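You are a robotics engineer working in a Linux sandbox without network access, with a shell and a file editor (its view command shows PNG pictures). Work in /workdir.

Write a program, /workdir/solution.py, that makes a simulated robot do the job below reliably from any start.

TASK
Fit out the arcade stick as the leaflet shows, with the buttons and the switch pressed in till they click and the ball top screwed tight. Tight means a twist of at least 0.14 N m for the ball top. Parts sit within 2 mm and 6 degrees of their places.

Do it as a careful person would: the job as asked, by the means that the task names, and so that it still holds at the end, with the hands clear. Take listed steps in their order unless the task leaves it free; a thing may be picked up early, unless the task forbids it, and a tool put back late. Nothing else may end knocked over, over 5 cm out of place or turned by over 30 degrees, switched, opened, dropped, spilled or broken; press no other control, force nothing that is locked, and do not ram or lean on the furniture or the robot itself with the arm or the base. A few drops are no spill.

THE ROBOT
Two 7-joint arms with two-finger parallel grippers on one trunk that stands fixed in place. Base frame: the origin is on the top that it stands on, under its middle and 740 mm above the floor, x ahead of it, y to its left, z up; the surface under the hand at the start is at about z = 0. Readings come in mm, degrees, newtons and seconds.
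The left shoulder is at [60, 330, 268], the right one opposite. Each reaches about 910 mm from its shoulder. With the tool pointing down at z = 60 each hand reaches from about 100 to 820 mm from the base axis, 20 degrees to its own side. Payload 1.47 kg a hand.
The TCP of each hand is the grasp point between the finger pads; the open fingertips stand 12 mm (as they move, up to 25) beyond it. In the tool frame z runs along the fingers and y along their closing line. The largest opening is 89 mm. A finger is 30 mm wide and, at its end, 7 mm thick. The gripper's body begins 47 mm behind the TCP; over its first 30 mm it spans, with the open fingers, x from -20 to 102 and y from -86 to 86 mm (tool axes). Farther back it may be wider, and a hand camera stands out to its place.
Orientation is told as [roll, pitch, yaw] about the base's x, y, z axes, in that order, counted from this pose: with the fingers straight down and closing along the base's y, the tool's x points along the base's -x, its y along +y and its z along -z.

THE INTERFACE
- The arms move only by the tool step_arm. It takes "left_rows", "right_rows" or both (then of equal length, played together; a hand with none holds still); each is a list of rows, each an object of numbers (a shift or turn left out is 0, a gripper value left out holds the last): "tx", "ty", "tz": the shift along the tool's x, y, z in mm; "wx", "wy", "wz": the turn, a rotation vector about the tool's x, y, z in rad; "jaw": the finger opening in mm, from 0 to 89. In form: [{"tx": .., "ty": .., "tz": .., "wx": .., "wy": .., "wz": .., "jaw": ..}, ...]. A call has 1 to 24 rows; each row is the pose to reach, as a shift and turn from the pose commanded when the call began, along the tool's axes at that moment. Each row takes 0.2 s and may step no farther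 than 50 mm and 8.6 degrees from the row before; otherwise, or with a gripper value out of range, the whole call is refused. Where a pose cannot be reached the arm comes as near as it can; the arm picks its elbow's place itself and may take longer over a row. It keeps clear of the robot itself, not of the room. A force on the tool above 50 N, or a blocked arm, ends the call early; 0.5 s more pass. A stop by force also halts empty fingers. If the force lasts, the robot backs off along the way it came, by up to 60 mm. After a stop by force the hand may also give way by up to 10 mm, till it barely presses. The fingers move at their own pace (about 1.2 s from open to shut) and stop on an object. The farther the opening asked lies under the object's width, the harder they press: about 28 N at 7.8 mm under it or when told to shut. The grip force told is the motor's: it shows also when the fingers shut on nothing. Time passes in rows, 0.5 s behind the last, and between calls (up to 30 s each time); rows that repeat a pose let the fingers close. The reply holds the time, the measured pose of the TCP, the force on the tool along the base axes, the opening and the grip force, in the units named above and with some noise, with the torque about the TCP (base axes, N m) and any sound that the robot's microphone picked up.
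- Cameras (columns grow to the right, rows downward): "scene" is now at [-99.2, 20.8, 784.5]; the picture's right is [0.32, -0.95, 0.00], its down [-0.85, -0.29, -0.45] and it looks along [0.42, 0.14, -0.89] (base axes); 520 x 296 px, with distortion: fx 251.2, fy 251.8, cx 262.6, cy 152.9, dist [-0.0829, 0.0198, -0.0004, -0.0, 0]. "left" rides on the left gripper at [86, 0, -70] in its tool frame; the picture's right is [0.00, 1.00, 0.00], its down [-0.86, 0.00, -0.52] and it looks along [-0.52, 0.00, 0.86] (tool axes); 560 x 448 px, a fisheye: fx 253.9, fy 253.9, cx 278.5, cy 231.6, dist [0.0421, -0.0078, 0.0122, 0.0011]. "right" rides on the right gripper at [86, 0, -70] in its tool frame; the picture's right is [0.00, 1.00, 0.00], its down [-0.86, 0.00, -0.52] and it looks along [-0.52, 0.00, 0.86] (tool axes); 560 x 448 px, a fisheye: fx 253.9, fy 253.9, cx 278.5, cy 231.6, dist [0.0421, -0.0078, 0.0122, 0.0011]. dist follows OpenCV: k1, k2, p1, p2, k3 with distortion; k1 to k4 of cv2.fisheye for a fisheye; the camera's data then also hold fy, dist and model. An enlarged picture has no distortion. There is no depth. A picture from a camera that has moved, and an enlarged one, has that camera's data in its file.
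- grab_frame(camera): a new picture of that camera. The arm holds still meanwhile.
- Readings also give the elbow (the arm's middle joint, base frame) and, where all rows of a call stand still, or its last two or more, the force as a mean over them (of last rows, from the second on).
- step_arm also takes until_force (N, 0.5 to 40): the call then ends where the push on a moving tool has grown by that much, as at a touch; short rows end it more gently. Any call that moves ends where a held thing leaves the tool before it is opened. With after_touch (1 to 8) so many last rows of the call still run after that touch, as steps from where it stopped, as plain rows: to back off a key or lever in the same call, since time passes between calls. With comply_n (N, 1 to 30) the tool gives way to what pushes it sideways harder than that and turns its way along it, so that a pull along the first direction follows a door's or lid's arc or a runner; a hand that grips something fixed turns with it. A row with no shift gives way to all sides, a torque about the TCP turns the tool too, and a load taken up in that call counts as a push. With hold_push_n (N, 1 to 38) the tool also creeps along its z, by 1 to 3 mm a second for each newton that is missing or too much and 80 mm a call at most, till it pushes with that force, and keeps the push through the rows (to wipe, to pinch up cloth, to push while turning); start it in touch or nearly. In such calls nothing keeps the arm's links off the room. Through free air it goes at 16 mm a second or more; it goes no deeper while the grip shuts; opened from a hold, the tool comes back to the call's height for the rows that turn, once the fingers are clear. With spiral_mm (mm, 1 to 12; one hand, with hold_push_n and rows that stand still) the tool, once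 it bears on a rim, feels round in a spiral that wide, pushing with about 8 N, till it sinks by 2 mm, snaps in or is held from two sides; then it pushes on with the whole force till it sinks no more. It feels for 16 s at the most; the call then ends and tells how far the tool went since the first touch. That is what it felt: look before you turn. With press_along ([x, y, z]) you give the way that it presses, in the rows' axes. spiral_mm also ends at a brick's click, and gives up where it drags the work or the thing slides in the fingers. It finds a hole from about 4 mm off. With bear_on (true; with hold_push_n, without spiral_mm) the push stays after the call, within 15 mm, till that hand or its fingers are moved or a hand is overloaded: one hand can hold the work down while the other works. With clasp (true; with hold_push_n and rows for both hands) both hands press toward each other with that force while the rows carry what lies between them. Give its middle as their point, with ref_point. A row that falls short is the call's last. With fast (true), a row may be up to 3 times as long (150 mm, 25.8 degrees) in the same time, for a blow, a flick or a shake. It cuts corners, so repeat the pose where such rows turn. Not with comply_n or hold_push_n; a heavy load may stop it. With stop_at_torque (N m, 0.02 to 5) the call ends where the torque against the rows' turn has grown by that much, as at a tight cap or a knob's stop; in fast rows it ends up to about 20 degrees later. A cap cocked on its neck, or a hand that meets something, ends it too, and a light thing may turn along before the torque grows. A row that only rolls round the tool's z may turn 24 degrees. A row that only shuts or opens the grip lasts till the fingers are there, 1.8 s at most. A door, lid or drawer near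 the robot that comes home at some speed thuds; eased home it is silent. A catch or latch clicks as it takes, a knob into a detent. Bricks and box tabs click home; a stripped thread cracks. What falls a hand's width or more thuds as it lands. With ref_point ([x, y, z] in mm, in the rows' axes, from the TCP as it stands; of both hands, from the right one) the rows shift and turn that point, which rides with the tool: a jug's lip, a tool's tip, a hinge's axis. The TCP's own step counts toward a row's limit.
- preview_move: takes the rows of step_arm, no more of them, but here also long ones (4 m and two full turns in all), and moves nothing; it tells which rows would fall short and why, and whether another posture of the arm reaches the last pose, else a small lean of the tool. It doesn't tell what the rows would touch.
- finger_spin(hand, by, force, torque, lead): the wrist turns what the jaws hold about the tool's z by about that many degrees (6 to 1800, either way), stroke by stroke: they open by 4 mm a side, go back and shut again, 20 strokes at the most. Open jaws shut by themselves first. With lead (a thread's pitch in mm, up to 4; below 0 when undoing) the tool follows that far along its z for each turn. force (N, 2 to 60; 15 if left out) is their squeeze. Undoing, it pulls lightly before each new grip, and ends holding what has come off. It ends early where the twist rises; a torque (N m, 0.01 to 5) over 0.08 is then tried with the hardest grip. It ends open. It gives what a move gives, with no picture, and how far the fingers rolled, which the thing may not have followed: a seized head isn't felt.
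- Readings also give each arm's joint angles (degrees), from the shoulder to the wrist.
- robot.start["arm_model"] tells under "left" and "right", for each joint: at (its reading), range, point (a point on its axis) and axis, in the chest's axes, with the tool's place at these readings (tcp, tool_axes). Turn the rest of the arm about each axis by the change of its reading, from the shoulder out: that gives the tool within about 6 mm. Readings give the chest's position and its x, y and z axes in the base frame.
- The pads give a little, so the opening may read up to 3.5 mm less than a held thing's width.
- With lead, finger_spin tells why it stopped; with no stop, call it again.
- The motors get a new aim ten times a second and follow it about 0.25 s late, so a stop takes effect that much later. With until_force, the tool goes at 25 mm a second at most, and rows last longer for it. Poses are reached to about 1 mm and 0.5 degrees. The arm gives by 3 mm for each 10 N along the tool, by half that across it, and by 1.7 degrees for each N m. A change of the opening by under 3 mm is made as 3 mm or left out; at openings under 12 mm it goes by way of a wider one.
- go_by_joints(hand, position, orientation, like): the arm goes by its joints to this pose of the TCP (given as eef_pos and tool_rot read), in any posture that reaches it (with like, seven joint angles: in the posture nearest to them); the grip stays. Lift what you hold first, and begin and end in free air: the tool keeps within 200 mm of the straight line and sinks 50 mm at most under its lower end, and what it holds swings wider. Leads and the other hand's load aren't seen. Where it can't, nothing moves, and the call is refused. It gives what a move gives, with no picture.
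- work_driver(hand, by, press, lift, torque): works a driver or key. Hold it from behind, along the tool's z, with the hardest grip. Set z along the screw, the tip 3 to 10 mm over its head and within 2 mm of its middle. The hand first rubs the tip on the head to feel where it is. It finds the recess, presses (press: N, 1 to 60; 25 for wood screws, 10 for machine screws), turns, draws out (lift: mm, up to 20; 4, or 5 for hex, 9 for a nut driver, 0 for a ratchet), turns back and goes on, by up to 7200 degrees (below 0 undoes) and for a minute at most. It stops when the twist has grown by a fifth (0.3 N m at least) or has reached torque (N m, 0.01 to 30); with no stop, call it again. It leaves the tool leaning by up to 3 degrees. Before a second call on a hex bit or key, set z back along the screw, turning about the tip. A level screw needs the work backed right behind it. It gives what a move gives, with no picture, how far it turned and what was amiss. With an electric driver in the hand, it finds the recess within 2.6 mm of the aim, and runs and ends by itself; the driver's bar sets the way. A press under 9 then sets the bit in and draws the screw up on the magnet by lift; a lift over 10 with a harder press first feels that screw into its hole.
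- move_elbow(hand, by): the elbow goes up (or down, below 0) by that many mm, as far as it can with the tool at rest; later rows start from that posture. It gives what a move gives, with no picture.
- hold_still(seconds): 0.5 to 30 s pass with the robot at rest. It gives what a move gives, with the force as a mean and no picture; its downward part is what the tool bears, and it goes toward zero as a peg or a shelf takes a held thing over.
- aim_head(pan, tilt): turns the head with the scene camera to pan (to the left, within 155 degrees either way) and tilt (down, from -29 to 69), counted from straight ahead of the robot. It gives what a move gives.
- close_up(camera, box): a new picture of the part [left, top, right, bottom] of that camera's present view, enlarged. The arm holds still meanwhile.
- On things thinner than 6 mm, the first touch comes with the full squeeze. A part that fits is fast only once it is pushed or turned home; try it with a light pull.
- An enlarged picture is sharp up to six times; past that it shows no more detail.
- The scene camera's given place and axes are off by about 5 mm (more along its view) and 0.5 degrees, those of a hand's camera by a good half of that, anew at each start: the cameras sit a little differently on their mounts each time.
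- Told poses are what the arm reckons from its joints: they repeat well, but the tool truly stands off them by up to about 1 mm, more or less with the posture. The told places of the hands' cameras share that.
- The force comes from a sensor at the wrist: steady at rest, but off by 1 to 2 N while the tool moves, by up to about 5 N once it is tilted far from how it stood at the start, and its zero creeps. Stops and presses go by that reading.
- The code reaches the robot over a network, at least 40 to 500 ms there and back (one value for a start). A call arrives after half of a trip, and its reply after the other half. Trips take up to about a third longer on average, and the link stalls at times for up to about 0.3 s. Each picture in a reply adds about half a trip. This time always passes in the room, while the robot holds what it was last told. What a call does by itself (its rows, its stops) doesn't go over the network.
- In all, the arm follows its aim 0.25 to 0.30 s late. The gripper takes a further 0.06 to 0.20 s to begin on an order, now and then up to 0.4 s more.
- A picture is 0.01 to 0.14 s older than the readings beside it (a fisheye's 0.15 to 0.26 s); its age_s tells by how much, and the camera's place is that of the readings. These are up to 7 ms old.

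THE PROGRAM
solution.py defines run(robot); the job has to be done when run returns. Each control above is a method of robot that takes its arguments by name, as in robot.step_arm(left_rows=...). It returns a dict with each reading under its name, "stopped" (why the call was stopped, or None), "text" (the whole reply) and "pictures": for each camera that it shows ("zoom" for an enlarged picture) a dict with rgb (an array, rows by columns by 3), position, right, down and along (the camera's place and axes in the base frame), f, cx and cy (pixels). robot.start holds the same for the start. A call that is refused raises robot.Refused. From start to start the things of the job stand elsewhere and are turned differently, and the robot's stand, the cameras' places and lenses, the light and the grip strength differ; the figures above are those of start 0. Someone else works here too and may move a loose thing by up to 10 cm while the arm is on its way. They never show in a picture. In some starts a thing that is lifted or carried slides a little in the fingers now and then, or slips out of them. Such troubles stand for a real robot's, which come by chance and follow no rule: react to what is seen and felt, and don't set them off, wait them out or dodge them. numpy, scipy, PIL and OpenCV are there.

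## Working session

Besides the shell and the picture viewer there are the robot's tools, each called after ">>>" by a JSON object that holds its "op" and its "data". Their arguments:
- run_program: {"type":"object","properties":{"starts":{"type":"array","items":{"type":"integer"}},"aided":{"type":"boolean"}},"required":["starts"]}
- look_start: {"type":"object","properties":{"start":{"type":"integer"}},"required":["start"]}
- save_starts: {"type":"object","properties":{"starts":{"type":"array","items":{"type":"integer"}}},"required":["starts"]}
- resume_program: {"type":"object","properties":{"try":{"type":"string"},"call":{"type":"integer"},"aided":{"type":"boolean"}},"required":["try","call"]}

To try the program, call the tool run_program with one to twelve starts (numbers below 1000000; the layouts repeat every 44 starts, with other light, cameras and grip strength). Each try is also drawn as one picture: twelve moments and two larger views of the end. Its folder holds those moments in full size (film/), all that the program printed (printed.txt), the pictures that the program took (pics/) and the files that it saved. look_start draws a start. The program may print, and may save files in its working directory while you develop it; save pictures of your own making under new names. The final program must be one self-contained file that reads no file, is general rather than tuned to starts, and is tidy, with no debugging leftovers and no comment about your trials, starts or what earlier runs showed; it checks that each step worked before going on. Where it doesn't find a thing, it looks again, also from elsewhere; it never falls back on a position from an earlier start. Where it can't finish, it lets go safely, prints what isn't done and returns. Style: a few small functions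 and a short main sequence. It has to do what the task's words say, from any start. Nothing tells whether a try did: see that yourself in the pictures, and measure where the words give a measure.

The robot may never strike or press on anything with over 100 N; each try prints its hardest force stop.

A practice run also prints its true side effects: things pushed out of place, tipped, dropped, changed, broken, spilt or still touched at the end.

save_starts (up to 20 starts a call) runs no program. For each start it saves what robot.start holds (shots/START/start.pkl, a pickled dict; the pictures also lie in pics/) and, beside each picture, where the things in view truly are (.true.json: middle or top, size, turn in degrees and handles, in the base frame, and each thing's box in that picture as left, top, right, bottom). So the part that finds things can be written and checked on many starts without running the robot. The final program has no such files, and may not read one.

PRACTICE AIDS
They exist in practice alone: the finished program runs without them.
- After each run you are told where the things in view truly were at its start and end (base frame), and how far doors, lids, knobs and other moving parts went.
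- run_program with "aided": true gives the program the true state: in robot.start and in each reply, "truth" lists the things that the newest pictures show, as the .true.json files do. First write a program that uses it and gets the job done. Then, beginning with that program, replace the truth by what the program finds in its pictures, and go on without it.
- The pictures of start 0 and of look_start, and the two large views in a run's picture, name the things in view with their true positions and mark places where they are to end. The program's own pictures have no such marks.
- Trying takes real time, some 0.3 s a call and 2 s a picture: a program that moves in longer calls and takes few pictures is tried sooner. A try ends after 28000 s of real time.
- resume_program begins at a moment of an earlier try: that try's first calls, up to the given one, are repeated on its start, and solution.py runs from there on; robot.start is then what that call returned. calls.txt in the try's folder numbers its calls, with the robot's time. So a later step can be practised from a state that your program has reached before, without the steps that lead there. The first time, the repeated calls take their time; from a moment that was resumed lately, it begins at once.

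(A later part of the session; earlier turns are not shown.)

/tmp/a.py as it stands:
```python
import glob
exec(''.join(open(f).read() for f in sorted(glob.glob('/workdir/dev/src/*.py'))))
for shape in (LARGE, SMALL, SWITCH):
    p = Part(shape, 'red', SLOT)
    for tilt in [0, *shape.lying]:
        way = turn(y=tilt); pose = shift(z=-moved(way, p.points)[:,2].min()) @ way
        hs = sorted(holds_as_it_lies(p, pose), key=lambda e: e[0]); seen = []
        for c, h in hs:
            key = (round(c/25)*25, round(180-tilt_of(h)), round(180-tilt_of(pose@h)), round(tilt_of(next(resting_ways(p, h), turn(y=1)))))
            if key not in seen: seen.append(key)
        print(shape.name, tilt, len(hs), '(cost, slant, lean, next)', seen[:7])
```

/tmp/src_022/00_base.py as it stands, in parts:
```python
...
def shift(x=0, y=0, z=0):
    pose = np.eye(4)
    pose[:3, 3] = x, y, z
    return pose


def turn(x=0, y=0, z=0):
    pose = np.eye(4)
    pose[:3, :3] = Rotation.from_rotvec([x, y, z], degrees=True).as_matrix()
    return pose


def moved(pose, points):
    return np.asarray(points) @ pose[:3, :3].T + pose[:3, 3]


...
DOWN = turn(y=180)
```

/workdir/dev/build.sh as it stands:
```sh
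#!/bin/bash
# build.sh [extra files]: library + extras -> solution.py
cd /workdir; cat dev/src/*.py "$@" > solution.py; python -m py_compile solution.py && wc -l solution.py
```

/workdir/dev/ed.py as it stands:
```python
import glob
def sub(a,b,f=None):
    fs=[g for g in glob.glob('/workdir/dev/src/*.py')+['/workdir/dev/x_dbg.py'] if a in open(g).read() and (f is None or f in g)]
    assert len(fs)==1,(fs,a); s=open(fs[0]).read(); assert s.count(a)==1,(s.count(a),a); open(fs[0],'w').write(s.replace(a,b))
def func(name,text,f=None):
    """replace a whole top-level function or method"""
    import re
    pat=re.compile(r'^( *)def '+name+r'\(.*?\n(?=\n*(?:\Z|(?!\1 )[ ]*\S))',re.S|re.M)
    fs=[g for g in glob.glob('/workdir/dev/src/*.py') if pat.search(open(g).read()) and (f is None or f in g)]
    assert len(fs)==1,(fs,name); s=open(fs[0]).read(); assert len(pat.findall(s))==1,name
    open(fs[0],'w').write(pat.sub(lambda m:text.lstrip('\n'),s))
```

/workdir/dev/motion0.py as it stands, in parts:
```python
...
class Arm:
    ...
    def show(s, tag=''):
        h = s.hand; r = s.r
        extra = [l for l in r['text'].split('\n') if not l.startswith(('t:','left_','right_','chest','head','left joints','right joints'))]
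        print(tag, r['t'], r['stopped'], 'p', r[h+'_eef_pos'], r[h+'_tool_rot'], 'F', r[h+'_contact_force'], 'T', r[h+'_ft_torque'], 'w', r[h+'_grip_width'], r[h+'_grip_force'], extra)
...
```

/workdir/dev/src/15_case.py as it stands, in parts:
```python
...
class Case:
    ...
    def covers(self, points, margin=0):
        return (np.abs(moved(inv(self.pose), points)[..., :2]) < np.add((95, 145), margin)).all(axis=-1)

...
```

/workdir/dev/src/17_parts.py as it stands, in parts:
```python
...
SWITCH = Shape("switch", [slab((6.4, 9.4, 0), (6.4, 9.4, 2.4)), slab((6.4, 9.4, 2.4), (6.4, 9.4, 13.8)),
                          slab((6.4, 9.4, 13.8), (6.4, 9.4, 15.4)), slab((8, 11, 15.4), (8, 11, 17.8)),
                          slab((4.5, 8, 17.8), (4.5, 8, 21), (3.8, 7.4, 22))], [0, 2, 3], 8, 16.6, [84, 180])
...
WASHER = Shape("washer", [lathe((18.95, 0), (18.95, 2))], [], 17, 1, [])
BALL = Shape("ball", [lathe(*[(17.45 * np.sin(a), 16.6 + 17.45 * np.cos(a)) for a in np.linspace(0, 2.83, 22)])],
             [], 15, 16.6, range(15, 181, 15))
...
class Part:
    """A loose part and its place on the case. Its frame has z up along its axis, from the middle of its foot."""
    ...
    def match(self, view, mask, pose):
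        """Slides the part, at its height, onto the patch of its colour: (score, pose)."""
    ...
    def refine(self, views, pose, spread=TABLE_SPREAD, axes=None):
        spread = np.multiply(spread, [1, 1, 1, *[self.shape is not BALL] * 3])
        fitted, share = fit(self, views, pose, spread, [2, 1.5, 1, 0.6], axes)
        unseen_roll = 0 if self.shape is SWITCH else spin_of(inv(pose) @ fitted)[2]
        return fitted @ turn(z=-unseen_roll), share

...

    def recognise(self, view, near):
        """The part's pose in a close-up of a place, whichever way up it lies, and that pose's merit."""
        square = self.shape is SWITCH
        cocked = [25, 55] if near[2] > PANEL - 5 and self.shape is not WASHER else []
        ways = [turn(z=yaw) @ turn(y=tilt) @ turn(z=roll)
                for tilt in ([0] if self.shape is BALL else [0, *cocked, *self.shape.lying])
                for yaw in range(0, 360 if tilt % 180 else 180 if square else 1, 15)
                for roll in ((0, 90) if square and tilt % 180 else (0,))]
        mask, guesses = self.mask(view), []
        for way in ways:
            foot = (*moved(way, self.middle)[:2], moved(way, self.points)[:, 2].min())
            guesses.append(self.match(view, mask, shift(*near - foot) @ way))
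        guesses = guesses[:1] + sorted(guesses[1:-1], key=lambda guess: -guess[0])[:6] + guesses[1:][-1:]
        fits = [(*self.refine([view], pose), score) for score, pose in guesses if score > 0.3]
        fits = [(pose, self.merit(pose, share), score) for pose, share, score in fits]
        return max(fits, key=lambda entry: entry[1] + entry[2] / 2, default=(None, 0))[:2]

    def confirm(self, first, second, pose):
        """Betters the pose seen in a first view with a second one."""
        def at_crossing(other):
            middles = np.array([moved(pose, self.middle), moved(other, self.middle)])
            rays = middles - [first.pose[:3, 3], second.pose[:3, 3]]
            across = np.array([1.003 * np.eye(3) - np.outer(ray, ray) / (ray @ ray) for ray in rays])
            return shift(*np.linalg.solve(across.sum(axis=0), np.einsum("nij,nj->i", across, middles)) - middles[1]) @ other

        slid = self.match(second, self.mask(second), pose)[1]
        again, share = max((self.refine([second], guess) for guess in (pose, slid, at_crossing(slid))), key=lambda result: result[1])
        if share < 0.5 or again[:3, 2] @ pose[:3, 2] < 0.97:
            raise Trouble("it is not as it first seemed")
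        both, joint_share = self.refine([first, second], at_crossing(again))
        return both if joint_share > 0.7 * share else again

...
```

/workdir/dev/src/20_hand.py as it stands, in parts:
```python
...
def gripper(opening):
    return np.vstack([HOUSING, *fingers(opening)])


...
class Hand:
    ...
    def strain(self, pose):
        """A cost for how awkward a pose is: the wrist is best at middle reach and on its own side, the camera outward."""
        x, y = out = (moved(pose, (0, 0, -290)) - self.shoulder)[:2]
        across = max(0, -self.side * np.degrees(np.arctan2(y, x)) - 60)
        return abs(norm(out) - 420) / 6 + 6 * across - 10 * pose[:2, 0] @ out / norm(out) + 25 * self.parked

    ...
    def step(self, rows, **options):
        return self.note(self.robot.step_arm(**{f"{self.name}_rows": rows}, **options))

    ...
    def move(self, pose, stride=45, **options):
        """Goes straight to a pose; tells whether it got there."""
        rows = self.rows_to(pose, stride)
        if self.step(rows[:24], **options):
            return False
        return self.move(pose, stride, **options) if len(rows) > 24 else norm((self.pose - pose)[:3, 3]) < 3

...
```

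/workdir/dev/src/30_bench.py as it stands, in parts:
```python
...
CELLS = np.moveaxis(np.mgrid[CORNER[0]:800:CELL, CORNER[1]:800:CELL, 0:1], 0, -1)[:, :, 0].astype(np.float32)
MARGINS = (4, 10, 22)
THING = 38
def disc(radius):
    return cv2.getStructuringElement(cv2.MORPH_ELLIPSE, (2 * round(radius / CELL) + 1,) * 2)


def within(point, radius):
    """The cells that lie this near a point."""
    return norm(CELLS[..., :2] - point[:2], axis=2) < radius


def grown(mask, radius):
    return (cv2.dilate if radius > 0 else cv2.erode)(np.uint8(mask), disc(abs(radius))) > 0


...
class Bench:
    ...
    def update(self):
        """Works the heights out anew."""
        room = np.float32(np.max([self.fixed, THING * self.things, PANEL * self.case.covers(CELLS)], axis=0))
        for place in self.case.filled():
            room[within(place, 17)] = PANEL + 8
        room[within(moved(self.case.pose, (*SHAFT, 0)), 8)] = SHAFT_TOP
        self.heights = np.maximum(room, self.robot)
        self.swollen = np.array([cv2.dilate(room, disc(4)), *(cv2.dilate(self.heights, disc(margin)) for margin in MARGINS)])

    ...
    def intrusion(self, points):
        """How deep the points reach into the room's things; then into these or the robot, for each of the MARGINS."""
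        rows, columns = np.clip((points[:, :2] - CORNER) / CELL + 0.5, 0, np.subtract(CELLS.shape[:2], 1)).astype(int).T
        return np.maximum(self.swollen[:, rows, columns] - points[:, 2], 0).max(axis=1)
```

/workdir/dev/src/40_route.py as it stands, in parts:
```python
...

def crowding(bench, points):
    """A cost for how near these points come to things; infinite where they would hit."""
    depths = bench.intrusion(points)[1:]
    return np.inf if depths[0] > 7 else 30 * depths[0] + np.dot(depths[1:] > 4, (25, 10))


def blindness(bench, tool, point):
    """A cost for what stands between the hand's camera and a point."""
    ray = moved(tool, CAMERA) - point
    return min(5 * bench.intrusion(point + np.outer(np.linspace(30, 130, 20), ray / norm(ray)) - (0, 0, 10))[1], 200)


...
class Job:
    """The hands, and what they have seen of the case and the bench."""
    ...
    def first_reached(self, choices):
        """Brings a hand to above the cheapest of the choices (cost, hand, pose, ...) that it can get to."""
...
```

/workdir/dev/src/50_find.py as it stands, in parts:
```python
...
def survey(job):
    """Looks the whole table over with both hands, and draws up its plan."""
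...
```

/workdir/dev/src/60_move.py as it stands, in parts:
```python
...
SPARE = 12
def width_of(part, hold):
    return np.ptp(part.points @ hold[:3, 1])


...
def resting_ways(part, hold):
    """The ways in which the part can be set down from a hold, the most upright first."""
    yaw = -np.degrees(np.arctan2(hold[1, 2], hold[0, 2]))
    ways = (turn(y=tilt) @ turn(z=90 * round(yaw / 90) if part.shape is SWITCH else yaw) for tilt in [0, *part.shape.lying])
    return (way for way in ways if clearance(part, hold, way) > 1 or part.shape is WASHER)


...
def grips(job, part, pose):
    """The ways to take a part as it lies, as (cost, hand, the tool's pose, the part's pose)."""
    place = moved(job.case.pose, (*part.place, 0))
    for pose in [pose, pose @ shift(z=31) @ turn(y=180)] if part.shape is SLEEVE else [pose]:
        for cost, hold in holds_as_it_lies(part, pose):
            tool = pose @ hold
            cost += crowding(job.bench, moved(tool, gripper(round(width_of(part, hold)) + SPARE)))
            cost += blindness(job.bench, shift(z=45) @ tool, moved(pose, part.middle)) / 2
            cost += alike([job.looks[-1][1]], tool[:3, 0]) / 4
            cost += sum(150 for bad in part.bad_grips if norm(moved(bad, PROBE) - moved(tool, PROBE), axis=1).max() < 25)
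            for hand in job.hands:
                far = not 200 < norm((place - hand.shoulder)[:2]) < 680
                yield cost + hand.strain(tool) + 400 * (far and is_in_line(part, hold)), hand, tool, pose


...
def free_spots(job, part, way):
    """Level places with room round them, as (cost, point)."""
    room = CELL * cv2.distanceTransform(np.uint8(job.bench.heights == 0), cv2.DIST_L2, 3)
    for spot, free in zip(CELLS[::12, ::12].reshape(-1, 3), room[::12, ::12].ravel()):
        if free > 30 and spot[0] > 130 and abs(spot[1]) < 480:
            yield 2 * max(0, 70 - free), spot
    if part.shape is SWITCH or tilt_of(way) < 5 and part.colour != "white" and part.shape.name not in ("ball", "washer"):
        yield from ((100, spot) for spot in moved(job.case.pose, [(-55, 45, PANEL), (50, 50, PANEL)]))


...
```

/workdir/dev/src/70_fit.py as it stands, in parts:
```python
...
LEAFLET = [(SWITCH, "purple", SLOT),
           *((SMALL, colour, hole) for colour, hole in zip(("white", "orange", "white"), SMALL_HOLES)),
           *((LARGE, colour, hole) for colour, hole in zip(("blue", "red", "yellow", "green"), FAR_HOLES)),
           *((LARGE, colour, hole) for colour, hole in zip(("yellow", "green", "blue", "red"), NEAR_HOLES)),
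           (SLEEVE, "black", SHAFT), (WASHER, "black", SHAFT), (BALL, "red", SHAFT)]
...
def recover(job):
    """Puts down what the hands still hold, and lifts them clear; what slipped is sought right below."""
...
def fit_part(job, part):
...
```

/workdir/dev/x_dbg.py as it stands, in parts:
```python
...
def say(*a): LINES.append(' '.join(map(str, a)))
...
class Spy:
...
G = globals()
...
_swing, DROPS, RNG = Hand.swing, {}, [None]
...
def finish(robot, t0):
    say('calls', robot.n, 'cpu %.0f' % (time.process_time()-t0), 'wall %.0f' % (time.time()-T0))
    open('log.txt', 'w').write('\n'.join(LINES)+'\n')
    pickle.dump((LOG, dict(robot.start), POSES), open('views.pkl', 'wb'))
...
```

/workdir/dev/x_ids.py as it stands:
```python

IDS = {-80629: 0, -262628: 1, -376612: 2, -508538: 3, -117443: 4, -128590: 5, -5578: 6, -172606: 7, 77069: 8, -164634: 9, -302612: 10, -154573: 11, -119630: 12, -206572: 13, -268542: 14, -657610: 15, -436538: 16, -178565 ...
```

```bash
cd /workdir && cat dev/t_mask.py | head -30; cat dev/t_log.py | head -30; cat dev/t_set.py; cat dev/t_eval.py
```

```text
# t_mask.py run SHAPE colour calls...: pictures with masks
exec(open('/workdir/dev/lib.py').read())
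H,V,s=load(f'/workdir/runs/{sys.argv[1]}/views.pkl'); ims=[]; p=Part(eval(sys.argv[2]),sys.argv[3],None); ms=[]
for n in map(int,sys.argv[4:]):
    v=min(V,key=lambda v:abs(v.tag[1]-n)); im=v.picture['rgb'].copy(); cv2.putText(im,str(v.tag[1]),(4,34),0,1.2,(255,255,0),3); ims.append(im); ms.append(np.uint8(255*p.mask(v)))
tile(ims+ms,len(ims),size=min(1500//len(ims),300))
# t_log.py run [from] [to] [pattern]: overlays of the fits made in a debug run
exec(open('/workdir/dev/t_rec.py').read().split("if __name__")[0])
path=glob.glob(f'/workdir/runs/{sys.argv[1]}*/views.pkl')[0]
H,V,s=load(path); POSES=pickle.load(open(path,'rb'))[2]
a,b=int(sys.argv[2]),int(sys.argv[3]); pat=sys.argv[4] if len(sys.argv)>4 else ''
NAMES={x.name:x for x in (LARGE,SMALL,SWITCH,SLEEVE,WASHER,BALL)}
ims=[]
for i,v in enumerate(V):
    n=v.tag[1]
    if not a<=n<=b: continue
    v.hand.mount=v.x['mount']; marks=[m for m in POSES if m[0]==i]
    if pat and not any(pat in m[4] for m in marks): continue
    if marks and marks[0][3] is not None:
        m=marks[0]; ims.append(draw(v,Part(NAMES[m[1]],m[2],None),m[3],f'{n} {m[4]}',400,1))
    else:
        im=cv2.resize(v.picture['rgb'],None,fx=400/560,fy=400/560,interpolation=cv2.INTER_AREA); cv2.putText(im,str(n),(2,12),0,.45,(255,255,0)); ims.append(im)
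ims=ims[:20]; tile(ims,3 if len(ims)<=6 else 4 if len(ims)<=12 else 5,size=400 if len(ims)<=6 else 320 if len(ims)<=12 else 270); print(len(ims))
# builds /tmp/set.pkl: close-ups of loose parts with truth. items: dict(run,n,view data,part,truth or None,kind)
exec(open('/workdir/dev/lib.py').read())
NAMES={x.name:x for x in (LARGE,SMALL,SWITCH,SLEEVE,WASHER,BALL)}
TR={'large button':'large arcade button','small button':'small arcade button','switch':'rocker switch','sleeve':'shaft sleeve','washer':'dust washer','ball':'ball top'}
def items(pattern):
    for path in sorted(glob.glob(f'/workdir/runs/{pattern}/views.pkl')):
        H,V,s=load(path); prev=None
        for v in V:
            if v.picture.get('model')=='fisheye' or not v.x or v.x['part']=='None' or v.x['hold'] is not None or not v.x['truth']: continue
            col,name=v.x['part'][4:].split(' ',1); v.hand.mount=v.x['mount']; v.hand.gains=v.x['gains']
            if v.pose[2,2]>-0.25 : continue
            best=None
            for t in v.x['truth']:
                if t.get('name')!=TR[name] or 'centre' not in t: continue
                c=np.array(t['centre'],float); u=v.pixels(c); d=norm(u-np.divide(v.rgb.shape[1::-1],2))/v.scale(c)
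                if d<28 and c[2]<85 and (best is None or d<best[0]):
                    if 'button' in name:
                        x,y=u.astype(int); L=v.tints[max(y-40,0):y+40,max(x-40,0):x+40].ravel(); seen=COLOURS[np.bincount(L).argmax()]
                        if (seen in('tray','white','table'))!=(col=='white') or col!='white' and seen!=col: continue
                    best=d,t
            case=v.x['case']; t=best and best[1]
            if t and name in('sleeve','washer','ball') and norm(moved(case,(*SHAFT,0))[:2]-t['centre'][:2])<3: continue
            pic=dict(v.picture,rgb=cv2.imencode('.png',v.picture['rgb'])[1])
            yield dict(run=path.split('/')[-2],n=v.tag[1],hand=v.hand.name,pic=pic,tool=v.tool,w=v.opening,mount=v.x['mount'],gains=v.x['gains'],case=case,shape=name,colour=col,truth=t,eye=v.hand.eye,open=v.x.get('open'))
if __name__=='__main__':
    import os
    S=pickle.load(open('/workdir/dev/set.pkl','rb')) if os.path.exists('/workdir/dev/set.pkl') else []
    for pat in sys.argv[1:]:
        new=list(items(pat+'_start*')); runs={i['run'] for i in new}; S=[i for i in S if i['run'] not in runs]+new
    pickle.dump(S,open('/workdir/dev/set.pkl','wb'))
    from collections import Counter
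    print(sorted(Counter((i['shape'],i['colour']=='white',bool(i['truth']),i['w']>60) for i in S).items())); print(next(i['truth'] for i in S if i['truth'] and i['shape']=='sleeve'))
# t_eval.py shapes(comma) [runpattern]: recognition regression
import os; os.environ['OMP_NUM_THREADS']='1'; os.environ['OPENBLAS_NUM_THREADS']='1'
exec(open('/workdir/dev/t_rec.py').read().split("if __name__")[0])
cv2.setNumThreads(1)
import re
from multiprocessing import Pool
NAMES={x.name:x for x in (LARGE,SMALL,SWITCH,SLEEVE,WASHER,BALL)}
exec(os.environ.get('X',''))
class H0:
    def __getitem__(s,k): return s.w
def view(i):
    h=H0(); h.pose,h.w,h.mount,h.gains,h.eye,h.name=i['tool'],i['w'],i['mount'],i['gains'],i['eye'],i['hand']
    c=Case(); c.pose=i['case']; t=i['truth']; v=View(h,dict(i['pic'],rgb=cv2.imdecode(i['pic']['rgb'],1)))
    if i.get('open') is not None: c.openings={k:c.openings[k] for k in i['open']}
    elif i['shape'] in('sleeve','washer','ball'): c.openings={SHAFT:0}
    p=Part(NAMES[i['shape']],i['colour'],None); v.hiding+=hiding(c,p,near_of(i,v,p)); return v
def errs(p,pose,t):
    if pose is None: return np.inf,np.inf
    tl=tilt_of(pose); d=min(abs(tl-t['tilt']),abs(180-tl-t['tilt']) if p.shape is SLEEVE or p.shape is WASHER else 999)
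    return norm(moved(pose,p.middle)-t['centre']),0 if p.shape is BALL else d
def aim(v,z):
    ray=v.pose[:3,:3]@[(v.rgb.shape[1]/2-v.picture['cx'])/v.picture['f'],(v.rgb.shape[0]/2-v.picture['cy'])/v.picture['f'],1]; o=v.pose[:3,3]
    return o+ray*(z-o[2])/ray[2]
def near_of(i,v,p):
    t=i['truth']; c=Case(); c.pose=i['case']; rng=np.random.default_rng(i['n'])
    if t: return np.r_[t['centre'][:2]+rng.normal(0,3,2),55 if t['centre'][2]>45 else 12 if p.shape is WASHER and t['centre'][2]>10 else 2]
    q=aim(v,14)*(1,1,0)+(0,0,2); r=aim(v,69)*(1,1,0)+(0,0,55); return r if c.covers(r) else q
def one(k):
    i=S[k]; p=Part(NAMES[i['shape']],i['colour'],None); v=view(i); t=i['truth']; out=dict(k=k); t0=time.time()
    if i['w']<60: return None
    pose,m=p.recognise(v,near_of(i,v,p)); out.update(merit=m,pose=pose,time=time.time()-t0)
    if t:
        out['err']=errs(p,pose,t); j=S[k+1] if k+1<len(S) else None
        if j and j['run']==i['run'] and j['w']<60 and j['truth'] and norm(np.subtract(j['truth']['centre'],t['centre']))<2 and j['shape']==i['shape'] and out['err'][0]<8 and out['err'][1]<15:
            try: q=p.confirm(v,view(j),p.squared(pose)); out['conf']=errs(p,q,t); out['q']=q
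            except Trouble: out['conf']=(np.inf,np.inf); out['q']=p.squared(pose)
    return out
S=pickle.load(open('/workdir/dev/set.pkl','rb'))
if __name__=='__main__':
    want=sys.argv[1].split(','); pat=sys.argv[2] if len(sys.argv)>2 else ''
    ks=[k for k,i in enumerate(S) if (i['shape'].split()[0] in want or i['colour']=='white' and 'white' in want) and re.search(pat,i['run'])]
    with Pool(2) as P: R=[r for r in P.map(one,ks,4) if r]
    ims=[]
    for sh in sorted({(S[r['k']]['shape'],S[r['k']]['colour']=='white') for r in R}):
        A=[r for r in R if (S[r['k']]['shape'],S[r['k']]['colour']=='white')==sh]; pos=[r for r in A if 'err' in r]; neg=[r for r in A if 'err' not in r]; C=[r for r in pos if 'conf' in r]
        q=lambda x,ps=(10,50,90): np.percentile(np.nan_to_num(x,posinf=99),ps).round(2) if len(x) else []
        bad=[r for r in pos if r['merit']<0.66 or r['err'][0]>6 or r['err'][1]>12]; fp=[r for r in neg if r['merit']>0.55]; cb=[r for r in C if r['conf'][0]>2.5 or r['conf'][1]>5]
        print(sh,f'pos {len(pos)} bad {len(bad)} merit',q([r['merit'] for r in pos]),'err',q([r['err'][0] for r in pos],(50,90)),q([r['err'][1] for r in pos],(50,90)),f'| neg {len(neg)}',np.sort([r['merit'] for r in neg])[-4:],f'| conf {len(C)} bad {len(cb)}',q([r['conf'][0] for r in C],(50,90)),q([r['conf'][1] for r in C],(50,90)),'t %.1f'%np.mean([r['time'] for r in A]))
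        for r,kind in [(r,'P') for r in bad]+[(r,'N') for r in fp if sh[0] not in('ball','large button')]+[(r,'C') for r in cb]:
            k=r['k']+(kind=='C'); i=S[k]; p=Part(NAMES[i['shape']],i['colour'],None); v=view(i); pose=r['q'] if kind=='C' else r['pose']
            txt=f"{kind}{k} "+('%.1f %.0f'%r['conf'] if kind=='C' else '%.2f'%r['merit']+(' %.1f %.0f'%r['err'] if kind=='P' else ''))
            ims.append(draw(v,p,shift(z=-999) if pose is None else pose,txt,210,40))
    o=int(os.environ.get('O',0))
    if ims: tile(ims[o:o+32],8,size=190)
```

```bash
cd /workdir && python dev/t_set.py 031 | head -1 && python dev/t_eval.py sleeve,washer,small,white,switch,large,ball 031
```

```text
[(('ball', False, False, False), 2), (('ball', False, False, True), 85), (('ball', False, True, False), 61), (('ball', False, True, True), 72), (('large button', False, False, False), 7), (('large button', False, False, True), 51), (('large button', False, True, False), 203), (('large button', False, True, True), 270), (('sleeve', False, False, False), 1), (('sleeve', False, False, True), 39), (('sleeve', False, True, False), 63), (('sleeve', False, True, True), 85), (('small button', False, False, True), 8), (('small button', False, True, False), 30), (('small button', False, True, True), 51), (('small button', True, False, False), 1), (('small button', True, False, True), 17), (('small button', True, True, False), 58), (('small button', True, True, True), 123), (('switch', False, False, False), 2), (('switch', False, False, True), 18), (('switch', False, True, False), 81), (('switch', False, True, True), 110), (('washer', False, False, False), 3), (('washer', False, False, True), 44), (('washer', False, True, False), 59), (('washer', False, True, True), 101)]
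('ball', False) pos 31 bad 0 merit [0.93 0.99 1.  ] err [1.28 2.59] [0. 0.] | neg 45 [0.95 0.99 1.   1.  ] | conf 31 bad 1 [0.77 1.11] [0. 0.] t 0.1
('large button', False) pos 146 bad 10 merit [0.83 0.93 0.98] err [0.96 1.93] [0.5  2.42] | neg 30 [0.85 0.85 0.85 0.89] | conf 114 bad 0 [0.74 1.19] [0.53 1.41] t 0.5
('sleeve', False) pos 34 bad 10 merit [0.61 0.96 0.99] err [1.81 5.81] [1.4  7.42] | neg 3 [0.47 0.67 0.76] | conf 21 bad 1 [0.6  1.06] [0.31 1.17] t 0.3
('small button', False) pos 31 bad 0 merit [0.79 0.92 0.97] err [1.5  3.29] [2.34 5.06] | neg 3 [0 0 0] | conf 17 bad 1 [0.84 1.51] [0.71 1.95] t 0.5
('small button', True) pos 42 bad 0 merit [0.92 0.97 0.99] err [1.68 2.38] [0.49 1.11] | neg 6 [0.   0.02 0.07 0.2 ] | conf 25 bad 0 [0.88 1.82] [0.4  1.47] t 0.6
('switch', False) pos 34 bad 1 merit [0.71 0.81 0.91] err [2.14 3.8 ] [0.89 2.01] | neg 10 [0.28 0.29 0.29 0.31] | conf 15 bad 3 [0.77 2.75] [1.11 2.09] t 0.9
('washer', False) pos 50 bad 12 merit [0.5  0.81 0.99] err [2.2 5.9] [ 1.73 10.61] | neg 7 [0.39 0.9  0.98 1.  ] | conf 15 bad 0 [0.94 1.53] [0.77 2.66] t 0.1
```

View /tmp/m.png

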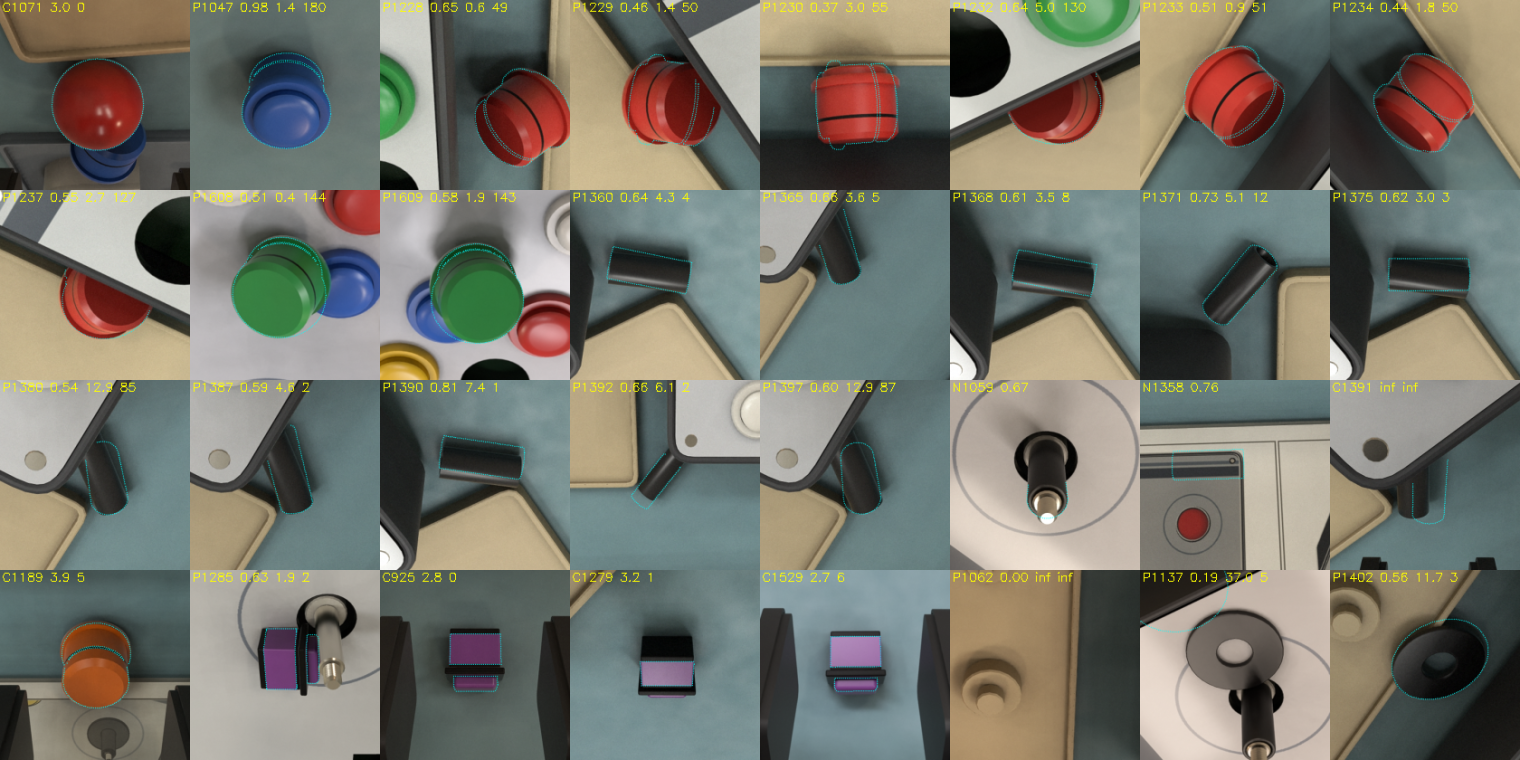

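```bash
cd /workdir && cp -r dev/src /tmp/src_1830 && python - <<'EOF'
import sys; sys.path.insert(0,'/workdir/dev')
from ed import *
# recognition: cocked ways as a second stage
s=open('/workdir/dev/src/17_parts.py').read()
a=s.index('    def recognise('); b=s.index('    def confirm(')
s=s[:a]+'''    def guesses(self, view, near, tilts):
        """The poses at these tilts that best match the colour in a close-up of a place, as (score, pose)."""
        mask, square, guesses = self.mask(view), self.shape is SWITCH, []
        for tilt in tilts:
            yaws = range(0, 360 if tilt % 180 else 180 if square else 1, 15)
            for yaw, roll in itertools.product(yaws, (0, 90) if square and tilt % 180 else (0,)):
                way = turn(z=yaw) @ turn(y=tilt) @ turn(z=roll)
                foot = (*moved(way, self.middle)[:2], moved(way, self.points)[:, 2].min())
                guesses.append(self.match(view, mask, shift(*near - foot) @ way))
        guesses = guesses[:1] + sorted(guesses[1:-1], key=lambda guess: -guess[0])[:6] + guesses[1:][-1:]
        return [guess for guess in guesses if guess[0] > 0.3]

    def recognise(self, view, near):
        """The part's pose in a close-up of a place, lying any way up or cocked, and that pose's merit."""
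        fits = [(None, 0, 0)]
        for tilts in [[0]] if self.shape in (BALL, WASHER) else [[0, *self.shape.lying], [25, 50, 125, 150]]:
            for score, guess in self.guesses(view, near, tilts):
                pose, share = self.refine([view], guess)
                fits.append((pose, self.merit(pose, share), score))
            pose, merit, _ = max(fits, key=lambda entry: entry[1] + entry[2] / 2)
            if merit > 0.78:
                break
        return pose, merit

'''+s[b:]
s=s.replace('if self.shape in (BALL, WASHER)','if self.shape.name in ("ball", "washer")')
open('/workdir/dev/src/17_parts.py','w').write(s)
sub('''for tilt in [0, *part.shape.lying])
    return (way for way in ways''','''for tilt in tilts)
    return (way for way in ways''')
sub('''    """The ways in which the part can be set down from a hold, the most upright first."""
''','''    """The ways to set the part down from a hold, the most upright first; from the steepest it topples onto its side."""
    tilts = [min(tilt, 115) for tilt in [0, *part.shape.lying]]
''')
sub('''            yield 2 * max(0, 70 - free), spot''','''            yield 2 * max(0, 70 - free) + norm(spot[:2] - job.case.pose[:2, 3]) / 3, spot''')
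sub('''yield from ((100, spot) for spot in''','''yield from ((180, spot) for spot in''')
sub('''self.swollen = np.array([cv2.dilate(room, disc(4)), *(cv2.dilate(self.heights, disc(margin)) for margin in MARGINS)])''',
    '''self.swollen = np.array([cv2.dilate(room, disc(4)), cv2.erode(self.heights, disc(4)),
                                 *(cv2.dilate(self.heights, disc(margin)) for margin in MARGINS)])''')
sub('MARGINS = (4, 10, 22)','MARGINS = (0, 4, 10, 22)')
func('crowding','''def crowding(bench, points, gently=False):
    """A cost for how near these points come to things; infinite where they would hit or, unless moved gently, graze."""
    core, *depths = bench.intrusion(points)[1:]
    if (core if gently else depths[1]) > 7:
        return np.inf
    return 30 * min(depths[1], 7) + np.dot(np.greater(depths, (7, 7, 4, 4)), (1000, 1000, 25, 10))
''')
sub('(0, 0, 10))[1], 200)','(0, 0, 10))[3], 200)')
sub('''gripper(round(width_of(part, hold)) + SPARE)))
            cost += blindness''','''gripper(round(width_of(part, hold)) + SPARE)), gently=True)
            cost += blindness''')
EOF
python /tmp/a.py | grep 180; python dev/t_grip.py 031_start11:243 031_start14:284 031_start16:113 031_start16:655 031_start16:1043 031_start14:1109;  python dev/t_eval.py sleeve,small,white,switch,large
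```

```text
large button 180 96 (cost, slant, lean, next) [(1000, 180, 0, 115), (1025, 180, 0, 115), (1075, 125, 55, 115)]
small button 180 96 (cost, slant, lean, next) [(1000, 180, 0, 115), (1025, 180, 0, 115), (1075, 125, 55, 115)]
switch 180 8 (cost, slant, lean, next) [(1000, 180, 0, 115), (1025, 180, 0, 115)]
031_start11:243 the white small button [349.15 -43.07  14.53] axis [-0.99  0.13  0.09] {'ok': 26, 'crowd': 390} [(3230, 'left', 5, 90), (3233, 'right', 5, 90), (3258, 'right', 16, 90)]
031_start14:284 the orange small button [497.57  98.74  12.08] axis [ 0.04  0.02 -1.  ] {'ok': 12, 'solve': 2, 'crowd': 178} [(2321, 'left', 2, 180), (2330, 'left', 2, 180), (2334, 'left', 2, 180)]
031_start16:113 the purple switch [290.02  45.01  61.7 ] axis [-0.06  0.99  0.12] {'ok': 112, 'solve': 20, 'crowd': 12} [(2764, 'left', 38, 45), (2779, 'left', 48, 35), (2799, 'left', 53, 30)]
031_start16:655 the red large button [ 74.39 -32.05  17.03] axis [-0.98  0.2   0.09] {'ok': 15, 'solve': 1, 'crowd': 452} [(3196, 'left', 25, 105), (3200, 'right', 25, 105), (3204, 'right', 20, 105)]
031_start16:1043 the black sleeve [ 403.47 -177.      5.32] axis [ 0.78 -0.63  0.02] {'ok': 43, 'solve': 15, 'crowd': 110} [(1101, 'right', 1, 90), (1121, 'left', 1, 90), (1164, 'right', 1, 90)]
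031_start14:1109 the red large button [ 315.23 -149.15   17.51] axis [-0.34  0.94  0.08] {'ok': 45, 'solve': 21, 'crowd': 400} [(958, 'right', 4, 90), (970, 'right', 4, 90), (979, 'left', 4, 90)]
('large button', False) pos 270 bad 5 merit [0.86 0.94 0.98] err [0.95 1.62] [0.44 1.49] | neg 51 [0.85 0.85 0.85 0.89] | conf 202 bad 0 [0.78 1.43] [0.58 1.64] t 0.7
('sleeve', False) pos 85 bad 13 merit [0.74 0.94 1.  ] err [1.63 6.46] [ 1.44 11.42] | neg 39 [0.58 0.6  0.67 0.76] | conf 63 bad 2 [0.8  1.78] [0.34 1.57] t 0.6
('small button', False) pos 51 bad 0 merit [0.81 0.92 0.97] err [1.32 3.29] [0.98 4.94] | neg 8 [0.   0.08 0.09 0.9 ] | conf 30 bad 2 [0.94 1.44] [0.77 1.63] t 0.7
('small button', True) pos 123 bad 6 merit [0.83 0.96 0.99] err [1.8  3.79] [0.62 1.09] | neg 17 [0.12 0.2  0.23 0.35] | conf 58 bad 1 [0.94 1.5 ] [0.57 1.45] t 0.9
('switch', False) pos 110 bad 8 merit [0.74 0.82 0.92] err [1.87 4.12] [0.92 2.1 ] | neg 18 [0.28 0.29 0.29 0.31] | conf 81 bad 5 [0.86 1.7 ] [0.62 1.72] t 1.2
```

View /tmp/m.png

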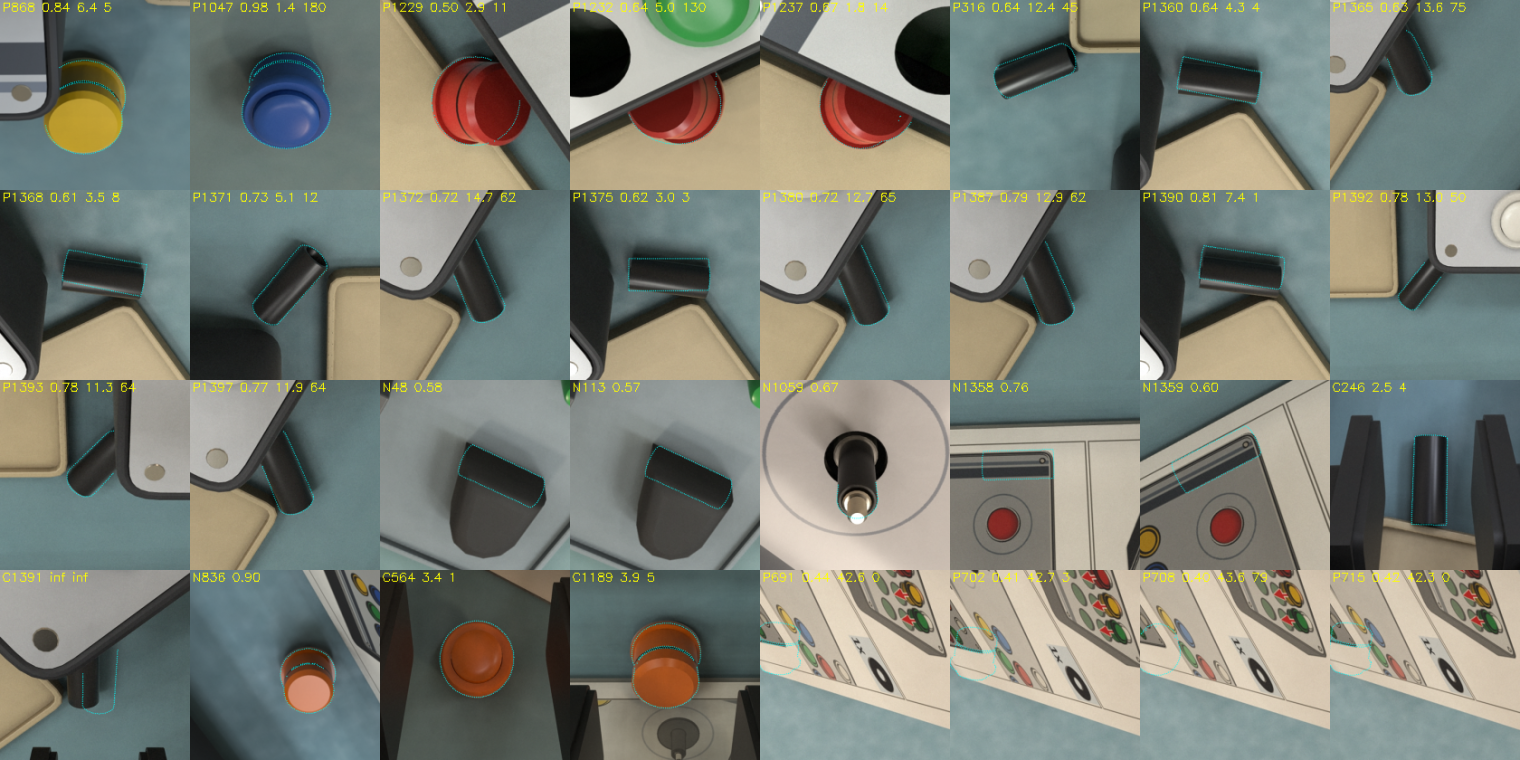

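```bash
cd /workdir && python - <<'EOF'
import sys; sys.path.insert(0,'/workdir/dev')
from ed import *
sub('''        for tilts in [[0]] if self.shape.name in ("ball", "washer") else [[0, *self.shape.lying], [25, 50, 125, 150]]:
''','''        resting, cocked = [0, *self.shape.lying], [25, 50, 125, 150]
        for tilts in {"ball": [[0]], "washer": [[0]], "sleeve": [resting]}.get(self.shape.name, [resting, cocked]):
''')
EOF
cat > dev/x_drop.py <<'EOF'

def awkward(job, rng):
    b = job.bench; kind = rng.choice(['wall', 'panel', 'part', 'leaflet', 'mast', 'rim'], p=[.3, .2, .15, .1, .1, .15])
    case = job.case.covers(CELLS)
    mask = {'wall': grown(case, 30) & ~grown(case, 14), 'panel': grown(case, -15), 'part': grown(b.things, 20) & ~grown(b.things, 10) & ~case,
            'leaflet': grown(b.fixed > 20, 45) & ~grown(b.fixed > 20, 25), 'mast': within((0, 0), 110) & ~within((0, 0), 85) & (CELLS[..., 0] > 50), 'rim': b.fixed == 8}[kind]
    P = CELLS[mask & (abs(CELLS[..., 1]-job.case.pose[1, 3]) < 330) & (CELLS[..., 0] > 50) & (CELLS[..., 0] < 600)]
    return kind, P[rng.integers(len(P))]
def run(robot):
    robot, t0 = Spy(robot), time.process_time()
    n = IDS.get(round(robot.start['left_eef_pos'][0])+1000*round(robot.start['right_eef_pos'][1]))
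    rng = RNG[0] = np.random.default_rng(n+100*SEED); job = Job(robot); show = __import__('builtins').print; G['print'] = lambda *a: None
    real = G['put_in_place']; left = [0]; kinds = []
    def put(job, hand):
        if left[0] == 0: return real(job, hand)
        left[0] -= 1
        for _ in range(9):
            kind, p = awkward(job, rng); z = 112 + 35*(kind in ('panel', 'wall'))
            poses = [shift(*p[:2], z) @ turn(z=y) @ DOWN for y in range(0, 360, 30)]
            try: _, T = job.first_reached((crowding(job.bench, moved(T, gripper(50)))+hand.strain(T), hand, T) for T in poses); break
            except NoWay: continue
        else: return real(job, hand)
        hand.move(T @ turn(*rng.uniform(-14, 14, 2)), until_force=8); say(f'== drop {kind} {hand.part} call {robot.n} ', p); kinds.append((kind, robot.n))
        hand.step([{'jaw': hand['grip_width']+14, 'tx': rng.uniform(-9, 9)}]*2); hand.step([{'jaw': max(0, hand['grip_width']-26)}]*2)
        raise Again
    class Again(Exception): pass
    G['put_in_place'] = put
    try:
        survey(job)
        for i in CFG[n]:
            part = Part(*LEAFLET[abs(i)]); left[0] = 2 * (i >= 0); kinds.clear(); res = 'ok'
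            while True:
                try: fit_part(job, part); break
                except Again: recover(job)
                except (Trouble, Lost) as e: res = f'FAIL {e}'; say('  ! GAVE UP', robot.n, e); break
            show(part, kinds, robot.n, res)
    except KeyboardInterrupt: show('budget')
    except Exception: show(traceback.format_exc()[-1500:])
    finish(robot, t0)
EOF
cat > dev/x_cfg.py <<'EOF'

CFG = {1: [4, 5, 0, 1, 12], 3: [6, 7, 2, 0, -12, 13], 7: [8, 9, 3, 0, 12, 14], 8: [10, 11, 1, 12, 13, 14], 17: [4, 6, 0, 2, 14], 19: [5, 7, 3, 0, 12]}
BUDGET = 1700
DROP, SEED = (0, 1), 1
EOF
dev/build.sh dev/x_ids.py dev/x_cfg.py dev/x_dbg.py dev/x_drop.py
```

```text
1575 solution.py
```

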